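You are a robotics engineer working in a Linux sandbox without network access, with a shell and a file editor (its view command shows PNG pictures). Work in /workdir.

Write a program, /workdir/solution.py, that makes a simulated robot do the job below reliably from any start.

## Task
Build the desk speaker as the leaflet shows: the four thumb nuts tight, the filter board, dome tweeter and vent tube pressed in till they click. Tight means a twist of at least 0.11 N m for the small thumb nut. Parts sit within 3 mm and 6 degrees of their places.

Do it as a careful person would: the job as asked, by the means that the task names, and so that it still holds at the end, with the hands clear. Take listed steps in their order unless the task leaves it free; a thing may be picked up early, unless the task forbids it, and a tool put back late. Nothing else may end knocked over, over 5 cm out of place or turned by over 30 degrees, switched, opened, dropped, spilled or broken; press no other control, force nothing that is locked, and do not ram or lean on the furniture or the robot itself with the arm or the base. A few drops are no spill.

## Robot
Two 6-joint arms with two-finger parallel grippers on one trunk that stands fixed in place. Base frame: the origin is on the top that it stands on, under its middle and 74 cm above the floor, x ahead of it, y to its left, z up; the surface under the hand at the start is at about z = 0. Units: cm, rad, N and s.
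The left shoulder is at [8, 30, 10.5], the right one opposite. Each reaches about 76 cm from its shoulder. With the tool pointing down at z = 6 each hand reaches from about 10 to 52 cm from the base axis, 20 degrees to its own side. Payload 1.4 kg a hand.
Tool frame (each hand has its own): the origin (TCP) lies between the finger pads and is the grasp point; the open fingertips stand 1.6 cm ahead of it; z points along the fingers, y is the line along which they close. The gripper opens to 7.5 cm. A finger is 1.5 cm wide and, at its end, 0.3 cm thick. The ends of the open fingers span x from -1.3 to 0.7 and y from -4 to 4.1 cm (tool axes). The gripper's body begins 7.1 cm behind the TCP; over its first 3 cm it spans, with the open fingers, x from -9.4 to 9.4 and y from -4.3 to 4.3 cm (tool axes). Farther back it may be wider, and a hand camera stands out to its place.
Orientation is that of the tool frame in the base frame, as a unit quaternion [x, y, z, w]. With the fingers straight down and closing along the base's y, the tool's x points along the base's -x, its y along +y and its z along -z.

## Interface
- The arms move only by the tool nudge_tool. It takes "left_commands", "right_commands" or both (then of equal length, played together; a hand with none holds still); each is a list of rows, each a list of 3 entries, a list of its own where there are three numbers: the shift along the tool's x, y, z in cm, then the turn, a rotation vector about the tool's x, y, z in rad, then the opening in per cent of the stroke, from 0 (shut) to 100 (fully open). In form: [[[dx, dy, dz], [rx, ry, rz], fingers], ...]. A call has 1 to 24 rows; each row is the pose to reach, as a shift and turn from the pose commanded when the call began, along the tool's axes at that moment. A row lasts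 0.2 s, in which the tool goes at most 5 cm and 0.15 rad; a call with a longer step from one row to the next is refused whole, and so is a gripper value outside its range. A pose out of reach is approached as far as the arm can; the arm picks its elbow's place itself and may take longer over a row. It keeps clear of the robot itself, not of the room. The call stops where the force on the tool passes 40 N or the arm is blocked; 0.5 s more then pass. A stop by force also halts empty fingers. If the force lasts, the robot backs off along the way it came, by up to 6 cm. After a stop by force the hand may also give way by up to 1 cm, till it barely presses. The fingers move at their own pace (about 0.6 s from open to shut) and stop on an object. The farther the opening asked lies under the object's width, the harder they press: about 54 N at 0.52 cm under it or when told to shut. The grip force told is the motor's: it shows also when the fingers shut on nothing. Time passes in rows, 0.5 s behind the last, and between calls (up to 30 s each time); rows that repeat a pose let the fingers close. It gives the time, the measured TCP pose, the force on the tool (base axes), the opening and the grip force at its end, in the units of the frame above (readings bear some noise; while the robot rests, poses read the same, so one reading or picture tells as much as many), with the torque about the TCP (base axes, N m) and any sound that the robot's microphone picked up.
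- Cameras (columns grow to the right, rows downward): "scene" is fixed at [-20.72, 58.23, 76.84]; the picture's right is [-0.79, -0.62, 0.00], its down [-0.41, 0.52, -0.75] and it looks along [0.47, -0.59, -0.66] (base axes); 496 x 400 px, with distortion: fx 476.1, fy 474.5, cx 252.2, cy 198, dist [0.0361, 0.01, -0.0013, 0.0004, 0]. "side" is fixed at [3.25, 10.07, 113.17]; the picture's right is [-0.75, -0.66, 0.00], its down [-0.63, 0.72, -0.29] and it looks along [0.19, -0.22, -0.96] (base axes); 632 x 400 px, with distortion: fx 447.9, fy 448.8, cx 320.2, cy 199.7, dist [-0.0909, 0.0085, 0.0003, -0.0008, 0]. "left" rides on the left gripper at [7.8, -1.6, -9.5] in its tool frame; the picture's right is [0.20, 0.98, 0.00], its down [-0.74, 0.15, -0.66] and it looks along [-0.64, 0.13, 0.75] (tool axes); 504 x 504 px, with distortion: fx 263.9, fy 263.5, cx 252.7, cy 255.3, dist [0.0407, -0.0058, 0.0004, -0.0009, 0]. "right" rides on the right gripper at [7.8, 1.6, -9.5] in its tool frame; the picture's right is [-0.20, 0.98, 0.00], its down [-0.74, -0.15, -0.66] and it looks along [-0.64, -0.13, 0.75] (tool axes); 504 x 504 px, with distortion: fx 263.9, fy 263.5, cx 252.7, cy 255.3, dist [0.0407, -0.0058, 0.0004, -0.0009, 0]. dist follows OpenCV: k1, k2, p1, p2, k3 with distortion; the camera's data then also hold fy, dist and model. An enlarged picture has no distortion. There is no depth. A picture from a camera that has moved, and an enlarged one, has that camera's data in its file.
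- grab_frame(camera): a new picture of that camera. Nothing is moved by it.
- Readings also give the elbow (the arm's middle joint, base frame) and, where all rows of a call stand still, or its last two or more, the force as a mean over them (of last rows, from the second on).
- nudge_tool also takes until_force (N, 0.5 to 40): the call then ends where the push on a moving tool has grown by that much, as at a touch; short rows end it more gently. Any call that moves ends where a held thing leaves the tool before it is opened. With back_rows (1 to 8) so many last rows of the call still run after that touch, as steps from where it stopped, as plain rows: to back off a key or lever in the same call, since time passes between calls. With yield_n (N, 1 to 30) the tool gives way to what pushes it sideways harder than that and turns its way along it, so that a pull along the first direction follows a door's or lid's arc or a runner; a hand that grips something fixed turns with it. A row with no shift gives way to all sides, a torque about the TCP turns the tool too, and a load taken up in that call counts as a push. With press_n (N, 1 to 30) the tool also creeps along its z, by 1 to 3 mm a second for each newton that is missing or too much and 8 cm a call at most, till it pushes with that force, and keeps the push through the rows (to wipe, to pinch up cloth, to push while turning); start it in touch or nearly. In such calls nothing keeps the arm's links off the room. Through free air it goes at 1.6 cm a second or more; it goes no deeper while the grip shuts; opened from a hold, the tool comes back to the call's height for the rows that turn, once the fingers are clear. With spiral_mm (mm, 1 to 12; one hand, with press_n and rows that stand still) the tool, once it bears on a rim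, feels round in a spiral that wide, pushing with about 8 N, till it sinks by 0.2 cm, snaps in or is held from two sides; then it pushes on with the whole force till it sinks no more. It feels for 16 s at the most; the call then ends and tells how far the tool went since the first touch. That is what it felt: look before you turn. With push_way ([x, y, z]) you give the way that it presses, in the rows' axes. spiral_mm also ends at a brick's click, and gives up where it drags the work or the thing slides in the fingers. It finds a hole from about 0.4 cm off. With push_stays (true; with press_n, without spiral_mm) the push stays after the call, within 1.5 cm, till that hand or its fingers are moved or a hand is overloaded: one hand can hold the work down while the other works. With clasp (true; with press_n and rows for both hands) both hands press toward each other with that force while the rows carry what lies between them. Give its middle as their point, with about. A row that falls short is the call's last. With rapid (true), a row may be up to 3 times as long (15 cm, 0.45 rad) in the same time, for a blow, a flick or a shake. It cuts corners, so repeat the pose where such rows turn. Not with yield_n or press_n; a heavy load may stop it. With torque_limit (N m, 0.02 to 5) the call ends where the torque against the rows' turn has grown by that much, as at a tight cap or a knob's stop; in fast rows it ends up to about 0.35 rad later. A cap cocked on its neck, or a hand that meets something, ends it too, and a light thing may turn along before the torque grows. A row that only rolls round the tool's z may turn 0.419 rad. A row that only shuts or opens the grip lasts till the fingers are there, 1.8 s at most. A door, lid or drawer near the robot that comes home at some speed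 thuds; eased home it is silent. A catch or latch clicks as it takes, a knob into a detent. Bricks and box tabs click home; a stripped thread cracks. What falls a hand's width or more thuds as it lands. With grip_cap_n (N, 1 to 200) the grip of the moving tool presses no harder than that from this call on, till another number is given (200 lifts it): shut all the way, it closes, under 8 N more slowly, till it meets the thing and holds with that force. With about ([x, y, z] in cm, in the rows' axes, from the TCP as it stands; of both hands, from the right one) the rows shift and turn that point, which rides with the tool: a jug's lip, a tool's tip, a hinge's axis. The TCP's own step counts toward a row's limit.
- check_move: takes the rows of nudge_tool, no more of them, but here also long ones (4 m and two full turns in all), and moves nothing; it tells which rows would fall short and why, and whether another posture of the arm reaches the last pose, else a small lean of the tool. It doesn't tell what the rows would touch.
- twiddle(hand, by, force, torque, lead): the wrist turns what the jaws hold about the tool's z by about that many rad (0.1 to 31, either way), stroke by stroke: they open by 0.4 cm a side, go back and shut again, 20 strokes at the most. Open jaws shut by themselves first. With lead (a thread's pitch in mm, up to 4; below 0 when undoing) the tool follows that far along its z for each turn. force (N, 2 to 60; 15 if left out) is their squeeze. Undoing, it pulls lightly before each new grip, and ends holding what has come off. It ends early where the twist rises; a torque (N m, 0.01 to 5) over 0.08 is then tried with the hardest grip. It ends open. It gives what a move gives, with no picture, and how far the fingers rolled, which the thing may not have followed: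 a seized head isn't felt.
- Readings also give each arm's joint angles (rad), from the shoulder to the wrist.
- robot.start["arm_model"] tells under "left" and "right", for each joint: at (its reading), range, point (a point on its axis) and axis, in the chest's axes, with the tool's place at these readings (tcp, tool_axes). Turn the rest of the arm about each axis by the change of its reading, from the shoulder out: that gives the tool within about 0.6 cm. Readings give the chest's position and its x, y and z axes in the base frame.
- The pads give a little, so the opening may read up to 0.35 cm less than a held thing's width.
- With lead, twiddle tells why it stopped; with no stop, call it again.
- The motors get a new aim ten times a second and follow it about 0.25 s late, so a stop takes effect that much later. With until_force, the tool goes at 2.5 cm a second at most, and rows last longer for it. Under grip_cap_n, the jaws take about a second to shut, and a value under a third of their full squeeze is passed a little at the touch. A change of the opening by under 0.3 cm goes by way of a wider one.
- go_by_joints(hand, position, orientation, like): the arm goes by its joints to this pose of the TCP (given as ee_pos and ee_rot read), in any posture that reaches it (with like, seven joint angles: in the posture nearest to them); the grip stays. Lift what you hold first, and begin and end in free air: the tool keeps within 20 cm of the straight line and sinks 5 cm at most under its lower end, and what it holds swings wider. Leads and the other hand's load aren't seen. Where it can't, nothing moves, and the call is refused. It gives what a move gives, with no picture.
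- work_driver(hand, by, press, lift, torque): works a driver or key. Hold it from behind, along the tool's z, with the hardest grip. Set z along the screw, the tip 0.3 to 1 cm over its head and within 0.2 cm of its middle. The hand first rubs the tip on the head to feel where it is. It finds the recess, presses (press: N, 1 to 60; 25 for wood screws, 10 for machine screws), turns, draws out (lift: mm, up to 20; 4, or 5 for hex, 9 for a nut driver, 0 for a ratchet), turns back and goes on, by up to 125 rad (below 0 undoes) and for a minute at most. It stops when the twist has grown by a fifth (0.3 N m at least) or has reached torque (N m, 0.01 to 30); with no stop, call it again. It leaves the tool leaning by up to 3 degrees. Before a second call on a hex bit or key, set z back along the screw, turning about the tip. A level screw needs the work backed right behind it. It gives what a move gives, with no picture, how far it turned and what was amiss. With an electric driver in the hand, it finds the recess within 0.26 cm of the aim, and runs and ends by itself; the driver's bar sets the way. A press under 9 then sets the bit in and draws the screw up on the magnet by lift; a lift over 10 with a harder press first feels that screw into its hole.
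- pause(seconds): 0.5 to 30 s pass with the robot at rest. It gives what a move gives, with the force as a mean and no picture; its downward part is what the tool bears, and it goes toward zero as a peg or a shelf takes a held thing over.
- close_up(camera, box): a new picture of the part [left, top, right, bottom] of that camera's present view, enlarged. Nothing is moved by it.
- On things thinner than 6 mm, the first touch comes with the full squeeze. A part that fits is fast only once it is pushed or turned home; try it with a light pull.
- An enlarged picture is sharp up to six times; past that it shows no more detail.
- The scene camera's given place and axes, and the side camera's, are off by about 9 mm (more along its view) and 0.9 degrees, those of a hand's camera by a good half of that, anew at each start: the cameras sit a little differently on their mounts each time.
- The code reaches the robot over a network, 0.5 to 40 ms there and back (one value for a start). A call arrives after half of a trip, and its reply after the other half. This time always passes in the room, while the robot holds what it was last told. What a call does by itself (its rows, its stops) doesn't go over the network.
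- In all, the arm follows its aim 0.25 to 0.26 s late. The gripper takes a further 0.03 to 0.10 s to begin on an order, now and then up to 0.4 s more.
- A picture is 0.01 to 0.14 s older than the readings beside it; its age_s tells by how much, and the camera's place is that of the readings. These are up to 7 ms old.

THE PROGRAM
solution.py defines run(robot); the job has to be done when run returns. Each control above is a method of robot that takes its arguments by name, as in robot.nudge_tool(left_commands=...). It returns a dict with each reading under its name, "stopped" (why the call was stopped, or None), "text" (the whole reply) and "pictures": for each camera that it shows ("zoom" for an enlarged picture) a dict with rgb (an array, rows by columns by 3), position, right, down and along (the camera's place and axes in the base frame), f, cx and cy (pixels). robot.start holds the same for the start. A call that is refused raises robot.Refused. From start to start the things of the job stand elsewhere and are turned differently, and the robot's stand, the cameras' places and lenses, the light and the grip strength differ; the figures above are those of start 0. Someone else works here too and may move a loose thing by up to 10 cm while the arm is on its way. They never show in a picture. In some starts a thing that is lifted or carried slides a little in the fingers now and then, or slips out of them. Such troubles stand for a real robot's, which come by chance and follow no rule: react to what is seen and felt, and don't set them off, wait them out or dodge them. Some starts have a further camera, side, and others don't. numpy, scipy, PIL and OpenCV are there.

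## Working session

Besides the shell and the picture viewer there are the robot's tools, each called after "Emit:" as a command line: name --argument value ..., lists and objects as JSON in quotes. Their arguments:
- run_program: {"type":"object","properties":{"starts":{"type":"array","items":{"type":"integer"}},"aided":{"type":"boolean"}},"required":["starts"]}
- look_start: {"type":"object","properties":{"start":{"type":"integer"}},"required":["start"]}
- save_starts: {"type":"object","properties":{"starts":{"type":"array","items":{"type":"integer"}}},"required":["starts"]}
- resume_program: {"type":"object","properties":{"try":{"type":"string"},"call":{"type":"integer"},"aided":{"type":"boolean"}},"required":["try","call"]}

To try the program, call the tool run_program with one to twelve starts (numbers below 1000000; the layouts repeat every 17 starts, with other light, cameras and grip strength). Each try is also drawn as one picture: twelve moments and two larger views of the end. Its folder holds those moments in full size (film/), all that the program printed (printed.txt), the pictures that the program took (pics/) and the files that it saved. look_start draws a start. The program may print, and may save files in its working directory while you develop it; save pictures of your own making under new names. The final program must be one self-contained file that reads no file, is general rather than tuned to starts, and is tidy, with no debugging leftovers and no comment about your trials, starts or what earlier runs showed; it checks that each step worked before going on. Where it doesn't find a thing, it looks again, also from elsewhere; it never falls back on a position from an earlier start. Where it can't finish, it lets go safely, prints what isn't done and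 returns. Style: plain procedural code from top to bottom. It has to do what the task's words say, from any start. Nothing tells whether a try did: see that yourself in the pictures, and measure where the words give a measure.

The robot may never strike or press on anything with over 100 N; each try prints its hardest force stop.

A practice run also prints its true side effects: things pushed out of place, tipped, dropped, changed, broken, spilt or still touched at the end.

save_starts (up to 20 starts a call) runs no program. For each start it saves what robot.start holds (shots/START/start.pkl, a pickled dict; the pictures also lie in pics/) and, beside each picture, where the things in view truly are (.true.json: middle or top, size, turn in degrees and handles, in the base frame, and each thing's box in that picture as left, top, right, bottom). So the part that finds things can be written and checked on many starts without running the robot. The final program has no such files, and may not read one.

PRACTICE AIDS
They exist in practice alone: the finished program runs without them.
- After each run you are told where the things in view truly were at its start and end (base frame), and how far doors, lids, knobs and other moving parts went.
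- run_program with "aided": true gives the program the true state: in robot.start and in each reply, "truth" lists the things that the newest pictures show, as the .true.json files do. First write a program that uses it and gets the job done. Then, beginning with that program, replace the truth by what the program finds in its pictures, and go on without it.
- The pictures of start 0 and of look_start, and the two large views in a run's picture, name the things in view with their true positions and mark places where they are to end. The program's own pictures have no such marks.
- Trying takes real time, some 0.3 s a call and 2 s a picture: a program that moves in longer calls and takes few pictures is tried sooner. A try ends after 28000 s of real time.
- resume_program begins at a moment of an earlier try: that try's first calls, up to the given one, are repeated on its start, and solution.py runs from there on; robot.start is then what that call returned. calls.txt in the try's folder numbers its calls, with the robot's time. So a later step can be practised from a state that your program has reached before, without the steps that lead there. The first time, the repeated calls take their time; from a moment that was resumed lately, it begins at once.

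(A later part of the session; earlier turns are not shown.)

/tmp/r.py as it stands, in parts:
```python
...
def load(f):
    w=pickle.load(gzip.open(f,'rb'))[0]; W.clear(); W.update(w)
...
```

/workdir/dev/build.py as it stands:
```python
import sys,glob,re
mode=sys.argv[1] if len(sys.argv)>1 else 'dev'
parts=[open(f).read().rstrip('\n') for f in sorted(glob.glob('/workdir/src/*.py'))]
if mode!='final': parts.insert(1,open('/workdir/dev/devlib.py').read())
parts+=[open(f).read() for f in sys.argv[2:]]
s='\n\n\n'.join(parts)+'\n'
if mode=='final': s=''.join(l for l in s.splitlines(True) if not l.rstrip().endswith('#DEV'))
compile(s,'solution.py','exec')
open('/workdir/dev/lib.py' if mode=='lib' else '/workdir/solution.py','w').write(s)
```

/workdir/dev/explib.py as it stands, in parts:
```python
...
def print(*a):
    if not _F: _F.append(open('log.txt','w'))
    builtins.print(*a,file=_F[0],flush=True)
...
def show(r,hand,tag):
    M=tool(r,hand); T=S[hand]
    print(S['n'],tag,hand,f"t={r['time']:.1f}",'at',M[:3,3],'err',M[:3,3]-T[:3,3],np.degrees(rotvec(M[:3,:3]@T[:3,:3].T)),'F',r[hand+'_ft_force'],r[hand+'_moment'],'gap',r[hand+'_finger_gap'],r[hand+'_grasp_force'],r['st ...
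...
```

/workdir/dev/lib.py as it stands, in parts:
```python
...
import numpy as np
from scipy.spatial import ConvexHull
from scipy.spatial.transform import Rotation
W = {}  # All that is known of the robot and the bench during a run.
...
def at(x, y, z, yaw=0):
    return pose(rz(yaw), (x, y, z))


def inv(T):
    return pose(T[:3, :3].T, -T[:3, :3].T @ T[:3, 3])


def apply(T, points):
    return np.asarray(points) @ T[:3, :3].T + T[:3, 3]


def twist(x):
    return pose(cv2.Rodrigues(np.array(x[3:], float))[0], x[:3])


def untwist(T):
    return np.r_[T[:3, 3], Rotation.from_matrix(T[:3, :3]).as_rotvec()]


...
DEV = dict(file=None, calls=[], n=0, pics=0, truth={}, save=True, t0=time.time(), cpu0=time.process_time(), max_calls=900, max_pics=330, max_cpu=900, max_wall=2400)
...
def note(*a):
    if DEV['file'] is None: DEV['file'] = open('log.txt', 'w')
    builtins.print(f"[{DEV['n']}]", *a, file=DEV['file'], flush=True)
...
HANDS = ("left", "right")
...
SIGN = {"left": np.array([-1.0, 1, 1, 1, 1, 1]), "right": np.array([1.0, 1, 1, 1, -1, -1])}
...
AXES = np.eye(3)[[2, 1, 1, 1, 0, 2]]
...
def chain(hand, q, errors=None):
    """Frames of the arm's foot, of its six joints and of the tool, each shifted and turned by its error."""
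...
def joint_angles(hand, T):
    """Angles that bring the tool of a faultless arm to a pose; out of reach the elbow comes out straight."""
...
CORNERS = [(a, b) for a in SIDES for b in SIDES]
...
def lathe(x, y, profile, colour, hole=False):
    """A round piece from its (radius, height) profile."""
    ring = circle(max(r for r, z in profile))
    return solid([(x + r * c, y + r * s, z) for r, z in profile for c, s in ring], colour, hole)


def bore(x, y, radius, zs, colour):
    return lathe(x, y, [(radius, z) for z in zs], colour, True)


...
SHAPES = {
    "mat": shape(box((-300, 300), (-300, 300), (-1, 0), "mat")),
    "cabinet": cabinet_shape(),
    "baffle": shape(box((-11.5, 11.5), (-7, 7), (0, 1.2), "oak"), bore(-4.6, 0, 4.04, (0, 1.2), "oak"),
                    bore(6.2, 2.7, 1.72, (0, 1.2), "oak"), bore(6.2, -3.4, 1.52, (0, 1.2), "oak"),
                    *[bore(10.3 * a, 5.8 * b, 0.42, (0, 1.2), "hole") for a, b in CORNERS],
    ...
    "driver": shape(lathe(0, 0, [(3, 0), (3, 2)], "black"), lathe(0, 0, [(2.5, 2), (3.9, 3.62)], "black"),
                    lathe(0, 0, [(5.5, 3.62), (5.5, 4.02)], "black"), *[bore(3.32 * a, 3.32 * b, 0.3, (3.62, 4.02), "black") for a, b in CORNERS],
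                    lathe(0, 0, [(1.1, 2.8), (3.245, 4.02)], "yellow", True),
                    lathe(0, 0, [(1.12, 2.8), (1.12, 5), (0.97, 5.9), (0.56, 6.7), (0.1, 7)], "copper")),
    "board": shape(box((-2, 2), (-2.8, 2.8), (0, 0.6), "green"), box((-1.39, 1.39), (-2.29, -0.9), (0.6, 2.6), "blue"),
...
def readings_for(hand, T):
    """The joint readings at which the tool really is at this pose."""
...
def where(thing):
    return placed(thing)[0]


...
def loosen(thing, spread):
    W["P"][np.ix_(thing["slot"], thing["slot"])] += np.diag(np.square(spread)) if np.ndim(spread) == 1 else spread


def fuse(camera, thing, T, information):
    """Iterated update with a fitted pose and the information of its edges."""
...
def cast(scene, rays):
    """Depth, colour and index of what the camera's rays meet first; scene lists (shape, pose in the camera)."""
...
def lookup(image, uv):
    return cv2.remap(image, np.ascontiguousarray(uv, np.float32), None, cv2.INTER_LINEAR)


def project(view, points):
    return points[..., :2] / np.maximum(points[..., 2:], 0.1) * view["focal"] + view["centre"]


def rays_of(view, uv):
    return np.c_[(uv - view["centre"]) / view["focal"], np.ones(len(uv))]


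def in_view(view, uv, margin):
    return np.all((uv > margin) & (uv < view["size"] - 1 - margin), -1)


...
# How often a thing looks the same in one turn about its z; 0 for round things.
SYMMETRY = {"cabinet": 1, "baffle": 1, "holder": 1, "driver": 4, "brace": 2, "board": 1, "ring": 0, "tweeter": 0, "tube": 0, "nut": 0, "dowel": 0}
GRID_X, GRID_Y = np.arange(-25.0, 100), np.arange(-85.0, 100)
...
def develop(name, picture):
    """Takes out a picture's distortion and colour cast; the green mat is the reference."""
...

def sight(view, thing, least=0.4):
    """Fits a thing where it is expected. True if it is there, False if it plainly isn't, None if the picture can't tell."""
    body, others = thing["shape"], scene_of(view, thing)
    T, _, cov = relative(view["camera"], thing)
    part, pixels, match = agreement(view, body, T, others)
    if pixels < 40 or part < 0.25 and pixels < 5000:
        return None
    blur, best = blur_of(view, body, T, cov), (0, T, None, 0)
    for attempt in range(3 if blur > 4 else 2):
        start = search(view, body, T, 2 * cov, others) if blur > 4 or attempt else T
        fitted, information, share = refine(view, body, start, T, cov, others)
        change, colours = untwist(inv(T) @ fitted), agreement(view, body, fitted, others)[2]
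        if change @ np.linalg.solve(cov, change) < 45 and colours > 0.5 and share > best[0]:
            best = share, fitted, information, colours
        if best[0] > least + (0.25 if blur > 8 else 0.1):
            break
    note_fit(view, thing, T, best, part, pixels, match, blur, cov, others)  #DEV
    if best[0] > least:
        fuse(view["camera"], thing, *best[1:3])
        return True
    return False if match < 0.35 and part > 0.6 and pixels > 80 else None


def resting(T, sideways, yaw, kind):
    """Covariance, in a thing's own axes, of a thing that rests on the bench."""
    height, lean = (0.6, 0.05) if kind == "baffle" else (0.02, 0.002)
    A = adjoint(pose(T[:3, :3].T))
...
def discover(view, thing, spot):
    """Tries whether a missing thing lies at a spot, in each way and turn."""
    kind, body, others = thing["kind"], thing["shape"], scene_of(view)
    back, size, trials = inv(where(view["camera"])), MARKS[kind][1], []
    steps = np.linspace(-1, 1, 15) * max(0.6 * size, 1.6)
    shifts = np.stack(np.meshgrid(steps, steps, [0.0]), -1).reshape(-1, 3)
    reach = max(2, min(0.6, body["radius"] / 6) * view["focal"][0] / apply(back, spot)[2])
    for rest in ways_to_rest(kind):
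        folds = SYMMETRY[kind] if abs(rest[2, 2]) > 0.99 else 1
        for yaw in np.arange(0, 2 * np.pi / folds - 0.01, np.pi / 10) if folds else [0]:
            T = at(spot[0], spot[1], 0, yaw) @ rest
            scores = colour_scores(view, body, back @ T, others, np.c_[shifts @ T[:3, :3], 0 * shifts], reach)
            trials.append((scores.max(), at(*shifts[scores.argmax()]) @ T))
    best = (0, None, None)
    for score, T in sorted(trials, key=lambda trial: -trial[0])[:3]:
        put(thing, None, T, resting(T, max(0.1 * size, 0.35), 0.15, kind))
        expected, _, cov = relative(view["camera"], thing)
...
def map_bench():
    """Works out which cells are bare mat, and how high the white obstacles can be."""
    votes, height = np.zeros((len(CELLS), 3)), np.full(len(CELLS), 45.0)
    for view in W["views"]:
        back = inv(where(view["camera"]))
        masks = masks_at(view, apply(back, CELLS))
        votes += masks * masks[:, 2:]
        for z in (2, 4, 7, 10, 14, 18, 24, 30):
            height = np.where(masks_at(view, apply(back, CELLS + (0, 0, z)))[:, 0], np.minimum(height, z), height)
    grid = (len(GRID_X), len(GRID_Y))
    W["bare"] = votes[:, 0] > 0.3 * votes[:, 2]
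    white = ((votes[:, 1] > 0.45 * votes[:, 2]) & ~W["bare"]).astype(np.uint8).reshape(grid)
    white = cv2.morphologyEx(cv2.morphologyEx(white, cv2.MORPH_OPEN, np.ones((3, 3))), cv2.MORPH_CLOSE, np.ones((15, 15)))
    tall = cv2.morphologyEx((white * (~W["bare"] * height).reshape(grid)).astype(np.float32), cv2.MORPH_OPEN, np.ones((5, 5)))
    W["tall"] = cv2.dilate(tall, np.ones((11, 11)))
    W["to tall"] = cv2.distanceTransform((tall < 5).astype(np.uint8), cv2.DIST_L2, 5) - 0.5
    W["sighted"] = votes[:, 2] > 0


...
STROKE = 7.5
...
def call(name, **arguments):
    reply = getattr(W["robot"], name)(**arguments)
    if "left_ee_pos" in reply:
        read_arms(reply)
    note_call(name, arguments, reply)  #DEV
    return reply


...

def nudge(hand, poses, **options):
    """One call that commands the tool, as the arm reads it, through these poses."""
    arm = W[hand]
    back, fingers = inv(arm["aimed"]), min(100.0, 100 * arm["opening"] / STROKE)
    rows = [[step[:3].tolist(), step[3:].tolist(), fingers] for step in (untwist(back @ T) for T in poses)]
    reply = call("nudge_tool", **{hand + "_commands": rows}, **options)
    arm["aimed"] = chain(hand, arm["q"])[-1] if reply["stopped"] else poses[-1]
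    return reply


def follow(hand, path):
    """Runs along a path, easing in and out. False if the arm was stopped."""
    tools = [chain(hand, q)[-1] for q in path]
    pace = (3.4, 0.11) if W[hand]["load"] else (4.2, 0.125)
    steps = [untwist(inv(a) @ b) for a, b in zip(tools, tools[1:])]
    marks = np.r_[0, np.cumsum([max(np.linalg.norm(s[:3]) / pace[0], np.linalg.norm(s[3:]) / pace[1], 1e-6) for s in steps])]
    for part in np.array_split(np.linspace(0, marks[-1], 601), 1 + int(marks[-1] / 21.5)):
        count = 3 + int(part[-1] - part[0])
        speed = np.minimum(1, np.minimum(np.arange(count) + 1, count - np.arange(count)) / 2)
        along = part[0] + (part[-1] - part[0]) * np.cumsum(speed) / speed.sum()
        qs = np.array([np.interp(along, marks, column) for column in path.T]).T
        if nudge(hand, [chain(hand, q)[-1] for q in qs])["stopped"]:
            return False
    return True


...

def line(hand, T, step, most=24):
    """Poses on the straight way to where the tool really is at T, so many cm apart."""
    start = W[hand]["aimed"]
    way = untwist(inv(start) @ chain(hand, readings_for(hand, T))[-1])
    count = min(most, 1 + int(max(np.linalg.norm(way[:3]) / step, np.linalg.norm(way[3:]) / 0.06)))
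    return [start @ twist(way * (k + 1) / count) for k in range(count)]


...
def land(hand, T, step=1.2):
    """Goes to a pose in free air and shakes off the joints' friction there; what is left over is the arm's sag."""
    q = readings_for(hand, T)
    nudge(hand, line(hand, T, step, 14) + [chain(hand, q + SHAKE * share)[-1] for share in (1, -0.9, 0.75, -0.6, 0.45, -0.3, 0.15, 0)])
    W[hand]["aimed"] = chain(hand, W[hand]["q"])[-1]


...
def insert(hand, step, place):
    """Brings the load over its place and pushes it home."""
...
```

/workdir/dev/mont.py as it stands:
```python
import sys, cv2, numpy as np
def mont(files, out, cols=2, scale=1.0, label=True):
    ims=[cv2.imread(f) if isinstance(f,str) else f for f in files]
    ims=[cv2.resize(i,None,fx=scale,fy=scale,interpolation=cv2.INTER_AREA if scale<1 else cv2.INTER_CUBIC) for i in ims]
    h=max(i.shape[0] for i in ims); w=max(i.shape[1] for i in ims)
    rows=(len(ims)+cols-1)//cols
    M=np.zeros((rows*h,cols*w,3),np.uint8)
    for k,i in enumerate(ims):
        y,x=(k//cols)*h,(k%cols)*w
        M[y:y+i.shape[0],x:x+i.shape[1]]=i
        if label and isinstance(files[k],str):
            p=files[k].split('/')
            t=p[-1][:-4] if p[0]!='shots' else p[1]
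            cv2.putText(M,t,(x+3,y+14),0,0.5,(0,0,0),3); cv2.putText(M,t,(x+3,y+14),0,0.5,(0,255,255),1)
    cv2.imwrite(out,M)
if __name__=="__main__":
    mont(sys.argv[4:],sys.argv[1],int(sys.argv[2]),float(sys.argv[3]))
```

View /tmp/b.png

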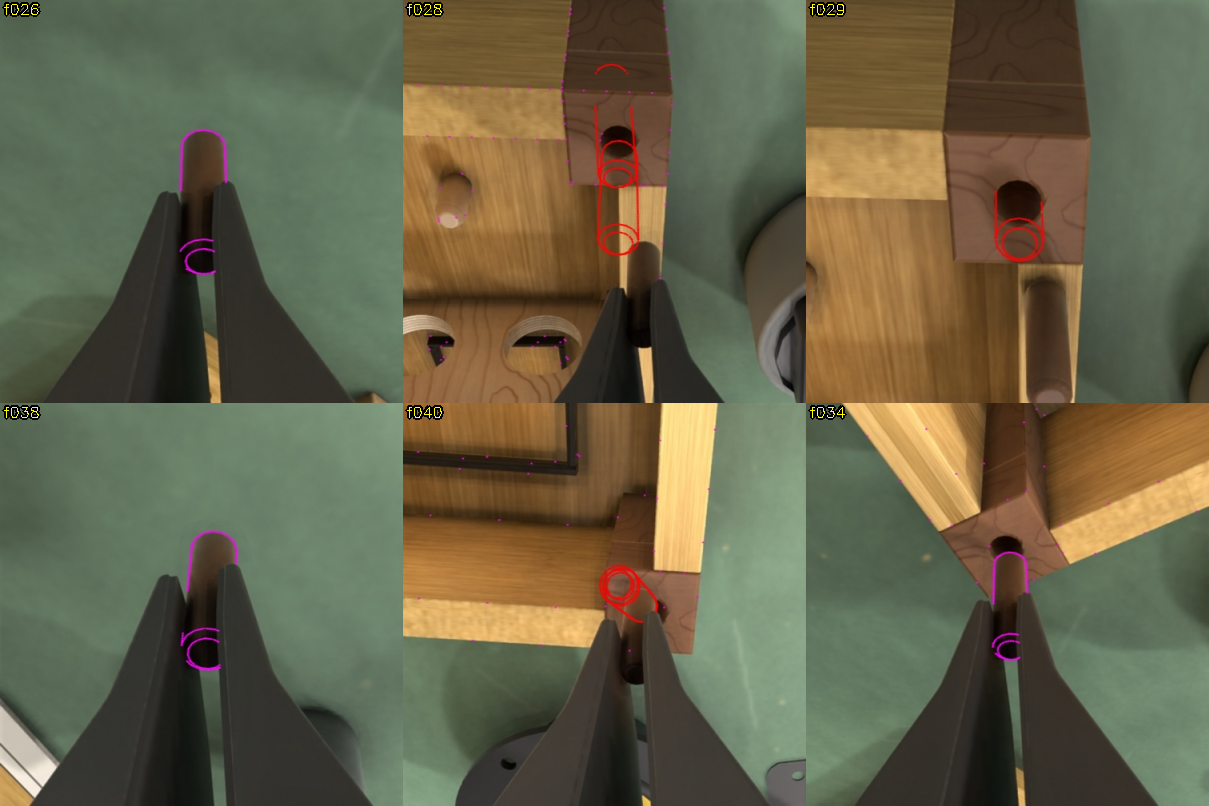

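```bash
cd /workdir; cat > /tmp/k.py <<'E'
import sys,pickle,glob; sys.path.insert(0,'/workdir/dev')
from lib import *
for f in ['runs/010_start0','runs/010_start6','runs/010_start3','runs/010_start14']:
  calls=pickle.load(open(f+'/calls.pkl','rb')); st=pickle.load(open(f"shots/{f.split('start')[1]}/start.pkl",'rb'))
  def Q(r,h): return np.delete(np.array(r[h+'_joint angles'],float),2)
  aimed={h:chain(h,Q(st,h))[-1] for h in HANDS}; D=[]
  for name,a,r in calls:
    if name!='nudge_tool': continue
    for h in HANDS:
      if h+'_commands' in a:
        row=a[h+'_commands'][-1]; aimed[h]=aimed[h]@twist(np.r_[row[0],row[1]]); q=Q(r,h)
        if r['stopped']: aimed[h]=chain(h,q)[-1]; continue
        fr=chain(h,q); ax=np.array([s*F[:3,:3]@A for F,A,s in zip(fr[1:],AXES,SIGN[h])])
        Jv=np.array([np.cross(A,fr[-1,:3,3]-F[:3,3]) for F,A in zip(fr[1:],ax)])
        tau=Jv@r[h+'_ft_force']/100+ax@r[h+'_moment']
        D.append(np.r_[joint_angles(h,aimed[h])-q,tau,h=='left'])
  D=np.array(D); print(f,len(D))
  for j in range(6):
    m=np.abs(D[:,j])<0.08; A=np.c_[D[m,j],D[m,12],1-D[m,12]]; c=np.linalg.lstsq(A,D[m,6+j],rcond=None)[0]
    print(j,'k %.1f Nm/rad'%-c[0],'off %.2f %.2f'%(c[1],c[2]),'res %.3f'%np.std(A@c-D[m,6+j]),'dq pct',np.percentile(D[m,j],[5,25,50,75,95])*1000,'tau pct',np.percentile(D[m,6+j],[5,25,50,75,95]))
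E
python3 /tmp/k.py
```

```text
runs/010_start0 99
0 k 0.4 Nm/rad off -0.06 -0.00 res 0.177 dq pct [-14.98  -2.36  -0.35   2.07   4.57] tau pct [-0.31 -0.12  0.    0.1   0.28]
1 k 14.7 Nm/rad off 0.09 -0.07 res 0.578 dq pct [-7.82 -2.44  0.25  7.15 23.69] tau pct [-1.38 -0.28  0.04  0.23  0.65]
2 k 45.8 Nm/rad off -0.10 -0.14 res 0.743 dq pct [-32.25  -4.55  -0.3    3.48  19.76] tau pct [-1.82 -0.65  0.05  0.46  1.38]
3 k -11.1 Nm/rad off -0.06 0.14 res 0.481 dq pct [-26.73  -5.99  -1.38   0.65  14.84] tau pct [-0.7  -0.16  0.08  0.27  0.93]
4 k 3.6 Nm/rad off -0.00 -0.03 res 0.101 dq pct [-8.87 -3.46 -0.77  0.76  4.14] tau pct [-0.21 -0.09 -0.03  0.05  0.13]
5 k -0.1 Nm/rad off 0.03 0.01 res 0.047 dq pct [-14.74  -5.84  -1.87   0.02   3.81] tau pct [-0.07 -0.01  0.01  0.03  0.08]
runs/010_start6 118
0 k 11.6 Nm/rad off -0.01 0.01 res 0.180 dq pct [-6.48 -2.39 -0.24  2.09  6.11] tau pct [-0.34 -0.1  -0.    0.14  0.28]
1 k 49.1 Nm/rad off 0.29 -0.02 res 0.503 dq pct [-19.31  -7.9   -4.54   0.53   6.88] tau pct [-0.44 -0.09  0.2   0.63  1.73]
2 k 49.5 Nm/rad off 0.01 0.28 res 0.767 dq pct [-21.19  -9.59  -1.95   1.58   9.23] tau pct [-1.09 -0.25  0.32  0.95  1.84]
3 k -10.0 Nm/rad off 0.17 0.20 res 0.542 dq pct [-19.13  -7.84  -3.26   0.37   6.49] tau pct [-0.7  -0.15  0.09  0.37  1.25]
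4 k -0.7 Nm/rad off 0.00 0.00 res 0.090 dq pct [-3.83 -0.25  1.42  3.72  6.15] tau pct [-0.14 -0.05  0.01  0.06  0.14]
5 k 5.8 Nm/rad off -0.02 -0.01 res 0.056 dq pct [-5.05 -1.79 -0.44  0.86  4.51] tau pct [-0.1  -0.03 -0.    0.01  0.05]
runs/010_start3 86
0 k 0.5 Nm/rad off -0.22 -0.00 res 0.183 dq pct [-4.89 -1.34  0.65  4.67 54.39] tau pct [-0.38 -0.15  0.    0.1   0.24]
1 k 12.2 Nm/rad off -0.17 -0.05 res 0.313 dq pct [-14.03  -7.94  -3.75  -0.05   5.23] tau pct [-0.41 -0.17 -0.    0.16  0.49]
2 k 16.8 Nm/rad off -0.47 0.09 res 0.515 dq pct [-8.41 -1.87  0.83  6.63 29.77] tau pct [-0.86 -0.38 -0.01  0.31  0.93]
3 k -11.1 Nm/rad off -0.33 0.02 res 0.340 dq pct [-8.48 -3.82  0.38  2.83 11.14] tau pct [-0.62 -0.15 -0.03  0.15  0.52]
4 k -0.4 Nm/rad off 0.12 0.01 res 0.091 dq pct [-4.52 -2.15  0.    3.44 46.62] tau pct [-0.12 -0.06  0.02  0.09  0.18]
5 k 0.3 Nm/rad off -0.03 -0.01 res 0.046 dq pct [-4.9  -1.95 -0.42  2.64 32.9 ] tau pct [-0.08 -0.04 -0.01  0.02  0.06]
runs/010_start14 78
0 k 9.0 Nm/rad off 0.03 0.01 res 0.160 dq pct [-5.04 -2.11 -0.07  1.66  3.88] tau pct [-0.21 -0.08  0.03  0.14  0.31]
1 k 18.1 Nm/rad off 0.03 -0.30 res 0.359 dq pct [-11.23  -7.39  -4.01   0.29   5.8 ] tau pct [-0.48 -0.14  0.08  0.3   0.66]
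2 k 30.7 Nm/rad off 0.16 -0.50 res 0.590 dq pct [-11.91  -3.26   0.58   4.06   7.68] tau pct [-1.12 -0.23  0.14  0.49  1.1 ]
3 k -1.9 Nm/rad off 0.08 -0.37 res 0.354 dq pct [-9.11 -3.73 -0.22  2.53  5.93] tau pct [-0.49 -0.13  0.06  0.21  0.82]
4 k 3.5 Nm/rad off -0.00 -0.03 res 0.109 dq pct [-6.5  -1.03  0.84  3.48  4.94] tau pct [-0.18 -0.07 -0.02  0.05  0.19]
5 k 7.2 Nm/rad off -0.00 -0.02 res 0.052 dq pct [-5.08 -2.25  0.2   1.69  4.47] tau pct [-0.11 -0.03  0.    0.03  0.08]
```

```bash
cd /workdir; python3 - <<'E'
import pickle,collections
c=pickle.load(open('runs/010_start3/calls.pkl','rb'))
print(c[124][2]['text']); print(c[124][2].keys()); print(c[124][1]['right_commands'][-1])
print(c[88][2]['text'][-420:])
import glob,re
S=collections.Counter()
for f in glob.glob('runs/010*/calls.pkl'):
    for n,a,r in pickle.load(open(f,'rb')):
        for l in r['text'].split('\n'): S[re.sub(r'-?[\d.]+','#',l)[:170]]+=1
for k,v in S.most_common(): 
    if v<300: print(v,k)
E
sed -n 124,127p runs/010_start3/calls.txt | cut -c1-200
```

```text
time: 195.3
left_ee_pos: [28.83, 49.89, 26.32]
left_ee_rot: [-0.298, 0.904, 0.123, 0.281]
left_ft_force: [0.2, -0.3, 1.4]
left_moment: [0.02, 0.02, -0.02]
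left_finger_gap: 2.52
left_grasp_force: 0.0
left_joint angles: [-0.695, -0.169, 0.0, 1.491, 1.196, 1.592, -0.065]
left_elbow: [4.04, 28.58, 36.28]
right_ee_pos: [10.77, 7.87, 11.54]
right_ee_rot: [-0.703, 0.711, -0.012, -0.004]
right_ft_force: [0.5, 3.5, 2.8]
right_moment: [0.04, 0.01, 0.0]
right_finger_gap: 0.66
right_grasp_force: 58.3
right_joint angles: [1.463, 0.658, 0.0, 0.991, 1.513, 1.583, -0.099]
right_elbow: [8.02, -11.84, 31.34]
right hand out of reach, approached as far as the arm can: row 2 (row 2: joint 4 at its end (1 is at the shoulder); short by 0.5 cm and 0.087 rad)
right joints allow a turn about the tool's z of: [2.269, -1.92]
chest position: [-0.01, -0.01, 10.49]
chest axes: [[1.0, 0.0, 0.0], [0.0, 1.0, 0.0], [0.0, 0.0, 1.0]]
dict_keys(['stopped', 'text', 'time', 'left_ee_pos', 'left_ee_rot', 'left_ft_force', 'left_moment', 'left_finger_gap', 'left_grasp_force', 'left_joint angles', 'left_elbow', 'right_ee_pos', 'right_ee_rot', 'right_ft_force', 'right_moment', 'right_finger_gap', 'right_grasp_force', 'right_joint angles', 'right_elbow', 'right hand out of reach, approached as far as the arm can', "right joints allow a turn about the tool's z of", 'chest position', 'chest axes', 'truth', 'pictures'])
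[[4.4971184401399364, 0.8262974728634696, 3.5133586980130893], [0.02709092579140685, 0.6301924666027527, -0.007621466933972399], 0.0]
angles: [1.518, -0.386, 0.0, 2.162, 1.054, 1.525, -0.028]
right_elbow: [5.69, -38.21, 35.1]
right joints allow a turn about the tool's z of: [2.269, -2.269]
chest position: [-0.01, -0.01, 10.49]
chest axes: [[1.0, 0.0, 0.0], [0.0, 1.0, 0.0], [0.0, 0.0, 1.0]]
stopped in row 4 (right hand): the force on the tool changed by as much as was asked; the commanded pose now lies on the row's line, as far along as the tool got
260 right joints allow a turn about the tool's z of: [#, #]
257 left joints allow a turn about the tool's z of: [#, #]
143 # times; it has an f, cx and cy of its own
68 left_mean force: [#, #, #]
68 right_mean force: [#, #, #]
64 taken
17 stopped in row # (right hand): the force on the tool changed by as much as was asked; the commanded pose now lies on the row's line, as far along as the tool got
16 stopped in row # (left hand): the force on the tool changed by as much as was asked; the commanded pose now lies on the row's line, as far along as the tool got
6 right hand out of reach, approached as far as the arm can: row # (row #: joint # at its end (# is at the shoulder); short by # cm and # rad)
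1 heard: snap
124 194.4 s nudge_tool
125 195.3 s nudge_tool
126 196.2 s nudge_tool
127 197.4 s nudge_tool
```

```bash
cd /workdir/runs/010_start6; awk '/CHECKPOINT step 8/,0' log.txt | grep "fit \|ENTER\|CHECK" | head -16 | cut -c1-170; ls pics | grep png | tail -12 | tr '\n' ' '; ls f0*.jpg | tail -9 | tr '\n' ' '
```

```text
[133] CHECKPOINT step 8 call 133 cpu 24 wall 295
[135] fit left pic43 driver loose share 0.77 col 0.97 part 1.00 px 35590 m0 0.78 blur 4.8 d [-0.17 -0.66  0.18] [-0.3  0.  -0.2]
[141] fit left pic44 driver held share 0.61 col 0.96 part 0.93 px 31374 m0 0.93 blur 2.5 d [ 0.06 -0.03  0.1 ] [-0.   0.1 -0.3]
[143] fit left pic45 baffle fitted share 0.60 col 1.00 part 0.47 px 51255 m0 0.98 blur 3.2 d [ 0.08 -0.05  0.01] [0.  0.1 0.2]
[143] fit left pic45 cabinet loose share 0.47 col 0.55 part 0.08 px 10489 m0 0.55 blur 1.0 d [-0.02 -0.01 -0.  ] [-0.   0.1 -0.1]
[143] fit left pic45 driver held share 0.51 col 0.93 part 0.92 px 24596 m0 0.92 blur 0.8 d [-0.01  0.    0.  ] [ 0.1  0.1 -0.1]
[146] fit left pic46 baffle fitted share 0.67 col 1.00 part 0.36 px 61476 m0 1.00 blur 1.8 d [-0.08  0.03  0.01] [ 0.   0.2 -0. ]
[146] fit left pic46 cabinet loose share 0.57 col 0.92 part 0.05 px 9522 m0 0.85 blur 1.0 d [-0.03 -0.   -0.01] [-0.   0.1 -0.1]
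[146] fit left pic46 driver held share 0.61 col 0.94 part 0.92 px 28190 m0 0.94 blur 0.9 d [0.   0.01 0.  ] [ 0. -0. -0.]
[150] ENTER plain driver [ 0.16 -0.12 -0.01] [-0.36 -0.36  0.01]
[151] ENTER wiggle driver 0.45 0 [ 0.22 -0.18  0.03] [-0.77 -0.94 -0.04]
[153] fit left pic47 baffle fitted share 0.67 col 1.00 part 0.37 px 62998 m0 1.00 blur 1.8 d [ 0.02 -0.07  0.11] [-0.2  0.1  0.1]
[153] fit left pic47 cabinet loose share 0.79 col 0.92 part 0.04 px 8242 m0 0.91 blur 0.9 d [-0.01 -0.02  0.  ] [-0.1  0.1 -0. ]
[153] fit left pic47 driver held share 0.61 col 0.94 part 0.92 px 28109 m0 0.93 blur 0.9 d [-0.03  0.03 -0.01] [0.3 0.4 0. ]
[155] ENTER plain driver [ 0.08 -0.02 -0.03] [-0.31 -0.51  0.  ]
[156] ENTER wiggle driver 0.55 0.06 [0.17 0.03 0.01] [-0.66 -0.77  0.07]
147_zoom.png 149_left.png 151_zoom.png 160_zoom.png 162_zoom.png 169_zoom.png 171_left.png 175_zoom.png 183_zoom.png 189_zoom.png 197_zoom.png 202_zoom.png f035.jpg f036.jpg f043.jpg f044.jpg f046.jpg f047.jpg f048.jpg f049.jpg f050.jpg 
```

```bash
cd /workdir/runs/010_start6; python3 ../../dev/mont.py /tmp/b.png 2 1.2 f043.jpg f044.jpg f047.jpg pics/189_zoom.png
```

```text
(no output)
```

View /tmp/b.png

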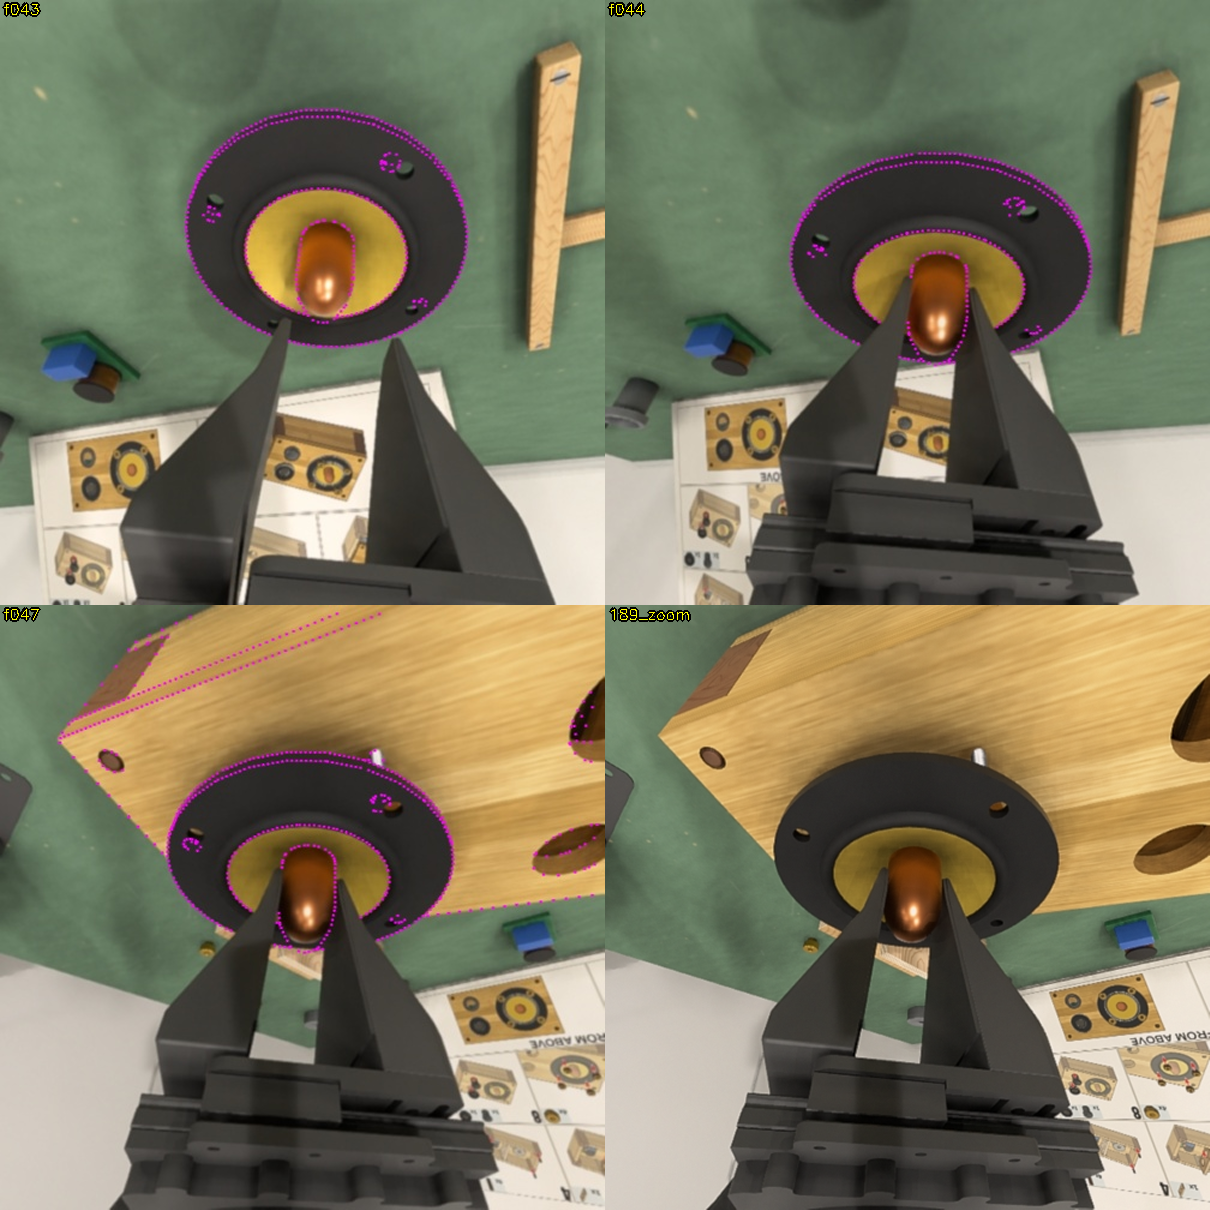

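```bash
cd /workdir; cp -r src /tmp/src_1300; python3 - <<'E'
import re
def sub(f,a,b,n=1):
    s=open('src/'+f).read(); assert a in s,(f,a); open('src/'+f,'w').write(s.replace(a,b,n))
sub('5see.py','''    W["to tall"] = cv2.distanceTransform((tall < 5).astype(np.uint8), cv2.DIST_L2, 5) - 0.5''',
'''    outside, inside = (cv2.distanceTransform(mask.astype(np.uint8), cv2.DIST_L2, 5) for mask in (tall < 5, tall >= 5))
    W["to tall"] = outside - inside''')
s=open('src/6move.py').read()
a=s.index('def nudge('); b=s.index('def follow(')
s=s[:a]+'''def between(A, B, count):
    way = untwist(inv(A) @ B)
    return [A @ twist(way * (k + 1) / count) for k in range(count)]


def nudge(hand, poses, **options):
    """Commands the tool, as the arm reads it, through these poses, and keeps track of where the command has got to."""
    arm, steps = W[hand], []
    for before, T in zip([arm["aimed"]] + poses, poses):
        way = untwist(inv(before) @ T)
        steps += between(before, T, 1 + int(max(np.linalg.norm(way[:3]) / 4.8, np.linalg.norm(way[3:]) / 0.145)))
    for first in range(0, len(steps), 24):
        start, part, fingers = arm["aimed"], steps[first:first + 24], min(100.0, 100 * arm["opening"] / STROKE)
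        rows = [[row[:3].tolist(), row[3:].tolist(), fingers] for row in (untwist(inv(start) @ T) for T in part)]
        reply = call("nudge_tool", **{hand + "_commands": rows}, **options)
        here, arm["aimed"] = chain(hand, arm["q"])[-1], part[-1]
        if "row's line" in reply["text"]:
            passed = [start] + [T for a, b in zip([start] + part, part) for T in between(a, b, 12)]
            arm["aimed"] = min(passed, key=lambda T: np.linalg.norm(T[:3, 3] - here[:3, 3]))
        elif reply["stopped"] or "out of reach" in reply["text"] or "press_n" in options:
            arm["aimed"] = here
        if reply["stopped"] or "out of reach" in reply["text"]:
            break
    return reply


def at_rest(hand):
    """Takes the place of a hand in free air as the one that it is commanded to."""
    W[hand]["aimed"] = chain(hand, W[hand]["q"])[-1]


'''+s[b:]
open('src/6move.py','w').write(s)
sub('6move.py','''    tools = [chain(hand, q)[-1] for q in path]
    pace''','''    at_rest(hand)
    tools = [chain(hand, q)[-1] for q in path]
    pace''')
sub('6move.py','''    start = W[hand]["aimed"]
    way = untwist(inv(start) @ chain(hand, readings_for(hand, T))[-1])
    count = min(most, 1 + int(max(np.linalg.norm(way[:3]) / step, np.linalg.norm(way[3:]) / 0.06)))
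    return [start @ twist(way * (k + 1) / count) for k in range(count)]''','''    start, end = W[hand]["aimed"], as_read(hand, T)
    way = untwist(inv(start) @ end)
    return between(start, end, min(most, 1 + int(max(np.linalg.norm(way[:3]) / step, np.linalg.norm(way[3:]) / 0.06))))''')
sub('6move.py','''def line(''','''def as_read(hand, T):
    return chain(hand, readings_for(hand, T))[-1]


def line(''')
sub('6move.py','''0.15, 0)])
    W[hand]["aimed"] = chain(hand, W[hand]["q"])[-1]''','''0.15, 0)])
    at_rest(hand)''')
# driver yaw
sub('2shapes.py','''                    lathe(0, 0, [(5.5, 3.62), (5.5, 4.02)], "black"), *[bore(3.32 * a, 3.32 * b, 0.3, (3.62, 4.02), "black") for a, b in CORNERS],
                    lathe(0, 0, [(1.1, 2.8), (3.245, 4.02)], "yellow", True),
                    lathe(0, 0, [(1.12, 2.8), (1.12, 5), (0.97, 5.9), (0.56, 6.7), (0.1, 7)], "copper")),''','''                    lathe(0, 0, [(5.5, 3.62), (5.5, 4.02)], "black"), lathe(0, 0, [(1.1, 2.8), (3.245, 4.02)], "yellow", True),
                    lathe(0, 0, [(1.12, 2.8), (1.12, 5.6), (0.97, 6.15), (0.56, 6.57), (0.1, 6.72)], "copper"), turned=True),''')
sub('5see.py','''def sight(view''','''def bolt_turn(view, T, others):
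    """How far the driver is turned from a pose, by the light that comes through its four bolt holes; None if they don't show."""
    angles = np.radians(np.arange(45, 405, 0.25))
    points = apply(T, np.c_[4.7 * np.cos(angles), 4.7 * np.sin(angles), np.full(len(angles), 3.82)])
    uv = project(view, points)
    depth, _, which = cast([(SHAPES["driver"], T)] + others, rays_of(view, uv))
    clear = minimum_filter1d((which == 0) & (depth > points[:, 2] - 0.6) & in_view(view, uv, 3), 21, mode="wrap")
    ring = lookup(view["image"], uv[None])[0]
    light = (ring - median_filter(ring, (101, 1), mode="wrap")) * (1, 2, 2)
    light = np.where(light[:, 0] > -0.03, np.minimum(np.linalg.norm(light, axis=1), 0.35), 0) * clear
    folded = gaussian_filter1d(light.reshape(4, -1).sum(0), 5, mode="wrap")
    peak = folded.argmax()
    folded = np.roll(folded, 180 - peak) - np.median(folded)
    note("bolts", peak / 4, folded[180], np.delete(folded, np.s_[150:211]).max(), view["focal"][0] / points[0, 2])  #DEV
    if view["focal"][0] < 9 * points[0, 2] or folded[180] < max(0.15, 1.5 * np.delete(folded, np.s_[150:211]).max()):
        return None
    offset = np.average(np.arange(-20, 21), weights=np.maximum(folded[160:201] - 0.3 * folded[180], 0))
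    return np.radians(((peak + offset) / 4 + 45) % 90 - 45)


def sight(view''')
sub('5see.py','''    if best[0] > least:
        fuse(view["camera"], thing, *best[1:3])
        return True''','''    if best[0] > least:
        turn = bolt_turn(view, best[1], others) if thing["kind"] == "driver" else None
        if turn is None:
            fuse(view["camera"], thing, *best[1:3])
        else:
            note("bolt turn", np.degrees(turn))  #DEV
            loosen(thing, [0, 0, 0, 0, 0, abs(turn) if abs(turn) > 0.02 else 0])
            fuse(view["camera"], thing, best[1] @ at(0, 0, 0, turn), best[2] + np.diag([0, 0, 0, 0, 0, 0.006 ** -2]))
        return True''')
sub('5see.py','"driver": 4, "brace"','"driver": 4, "brace"')
sub('5see.py','''        folds = SYMMETRY[kind] if abs(rest[2, 2]) > 0.99 else 1''','''        folds = 1 if abs(rest[2, 2]) < 0.99 else 0 if body["turned"] else SYMMETRY[kind]''')
sub('0head.py','from scipy.spatial import ConvexHull','from scipy.ndimage import gaussian_filter1d, median_filter, minimum_filter1d\nfrom scipy.spatial import ConvexHull')
E
python3 dev/build.py lib; cat > /tmp/d.py <<'E'
import sys,pickle,glob,json; sys.path.insert(0,'/workdir/dev')
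import lib; from lib import *
lib.DEV['file']=sys.stdout
def view_of(run,f):
    name=sorted(glob.glob(run+'/pics/*.png')); name=[n for n in name if not n.split('/')[-1].startswith('000')][f['pic']-1]
    j=json.load(open(name[:-3]+'json')); j['rgb']=cv2.imread(name)[:,:,::-1].copy()
    W.update(cameras={'c':dict(balance=f['balance'].copy(),trust=1e6,name='c')},rng=np.random.default_rng(0))
    return develop('c',j)
if __name__=='__main__':
 for run in sorted(glob.glob('runs/010*')):
  for f in pickle.load(open(run+'/fits.pkl','rb')):
    if f['kind']=='driver' and f['share']>.4 and f['camera'] in HANDS and f['pic']:
        v=view_of(run,f); t=bolt_turn(v,f['fitted'],f['others']); print(run,f['pic'],None if t is None else np.degrees(t).round(2))
E
python3 /tmp/d.py | paste - - | cut -c1-150; grep -h "gap .* 5[0-9]\.[0-9]" runs/010*/log.txt | sed 's/.*gap //' | awk '{print $1}' | sort -n | uniq -c | tr '\n' ';'
```

```text
[0] bolts 64.5 0.9393701674108669 0.08468050197507578 10.17232379773424	runs/010_start0 5 -25.45
[0] bolts 64.5 0.950909598351481 0.06809954208154026 15.38516810619692	runs/010_start0 6 -25.42
[0] bolts 53.75 0.025034053453909272 0.023052971250340518 7.942732226596351	runs/010_start0 8 None
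[0] bolts 64.0 0.5130809775470966 0.03799935554511664 8.722507737423166	runs/010_start0 9 None
[0] bolts 64.5 0.5475763517060319 0.04684770242616694 8.317053349935927	runs/010_start0 10 None
[0] bolts 25.5 0.5068173580441172 0.044006759941449536 10.810581273032778	runs/010_start11 5 25.57
[0] bolts 24.5 0.12212303307566028 0.014180157148586052 8.447240188777123	runs/010_start11 6 None
[0] bolts 24.25 0.17774018785852166 0.017072977775646536 9.57624235568937	runs/010_start11 7 24.1
[0] bolts 33.25 0.031771068242604894 0.02254087562410252 4.14993454056821	runs/010_start11 8 None
[0] bolts 44.5 0.07419024478359212 0.029385979288067597 4.029435436612152	runs/010_start11 9 None
[0] bolts 10.5 0.15186466718117037 0.018040784111197652 6.365177686146183	runs/010_start3 8 None
[0] bolts 46.0 0.49604170747009046 0.01769813480009677 8.99798268109757	runs/010_start3 9 None
[0] bolts 23.75 0.07090077454446493 0.0440036524101247 6.547374243224001	runs/010_start3 10 None
[0] bolts 41.0 0.985670508071551 0.04816169650671283 13.008632481499896	runs/010_start4 8 41.19
[0] bolts 40.75 0.9674911535601122 0.04417505003580588 11.06172257340472	runs/010_start4 9 40.72
[0] bolts 83.0 0.6516755685683793 0.03692423869806244 9.202441920925727	runs/010_start6 5 -7.08
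[0] bolts 83.0 1.27101514299234 0.023285407993155316 10.612093460752135	runs/010_start6 7 -6.91
[0] bolts 19.75 0.038706483728628685 0.035111185771194375 5.263003384159498	runs/010_start6 8 None
[0] bolts 71.5 0.030684716616899463 0.03039983294225089 5.4821369169738565	runs/010_start6 9 None
[0] bolts 57.5 0.0694357724462214 0.037373807856756966 7.069321834540167	runs/010_start6 11 None
[0] bolts 83.0 1.1512259046492133 0.0227858157901569 18.46265487267142	runs/010_start6 43 -6.85
[0] bolts 83.25 0.5726285720058713 0.03019399104809624 18.97503361559449	runs/010_start6 44 -6.66
[0] bolts 83.5 0.5859851348913802 0.01995573199225735 16.902950729805113	runs/010_start6 45 -6.48
[0] bolts 84.5 0.27676739954579077 0.03379947253718818 18.085417539586025	runs/010_start6 46 -5.59
[0] bolts 83.75 0.5461322342967448 0.030002398697779153 18.057223258972268	runs/010_start6 47 -6.18
[0] bolts 84.0 0.5492286560914058 0.03595286196125226 18.02683896453581	runs/010_start6 48 -5.94
[0] bolts 84.0 0.552259260640023 0.07053879822717643 17.965242614747545	runs/010_start6 49 -5.9
[0] bolts 84.25 0.5761339439262197 0.02828428750718122 17.96605520367395	runs/010_start6 50 -5.77
     16 0.63;     11 0.64;     24 0.65;     27 0.66;      8 0.67;     10 0.68;      8 0.69;     12 0.7;     36 0.84;      2 0.85;     12 0.86;     28 2.24;      7 2.65;     31 4.68;      8 5.14;      8 5.21;     10 5.44;      1 5.61;      8 5.62;
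```

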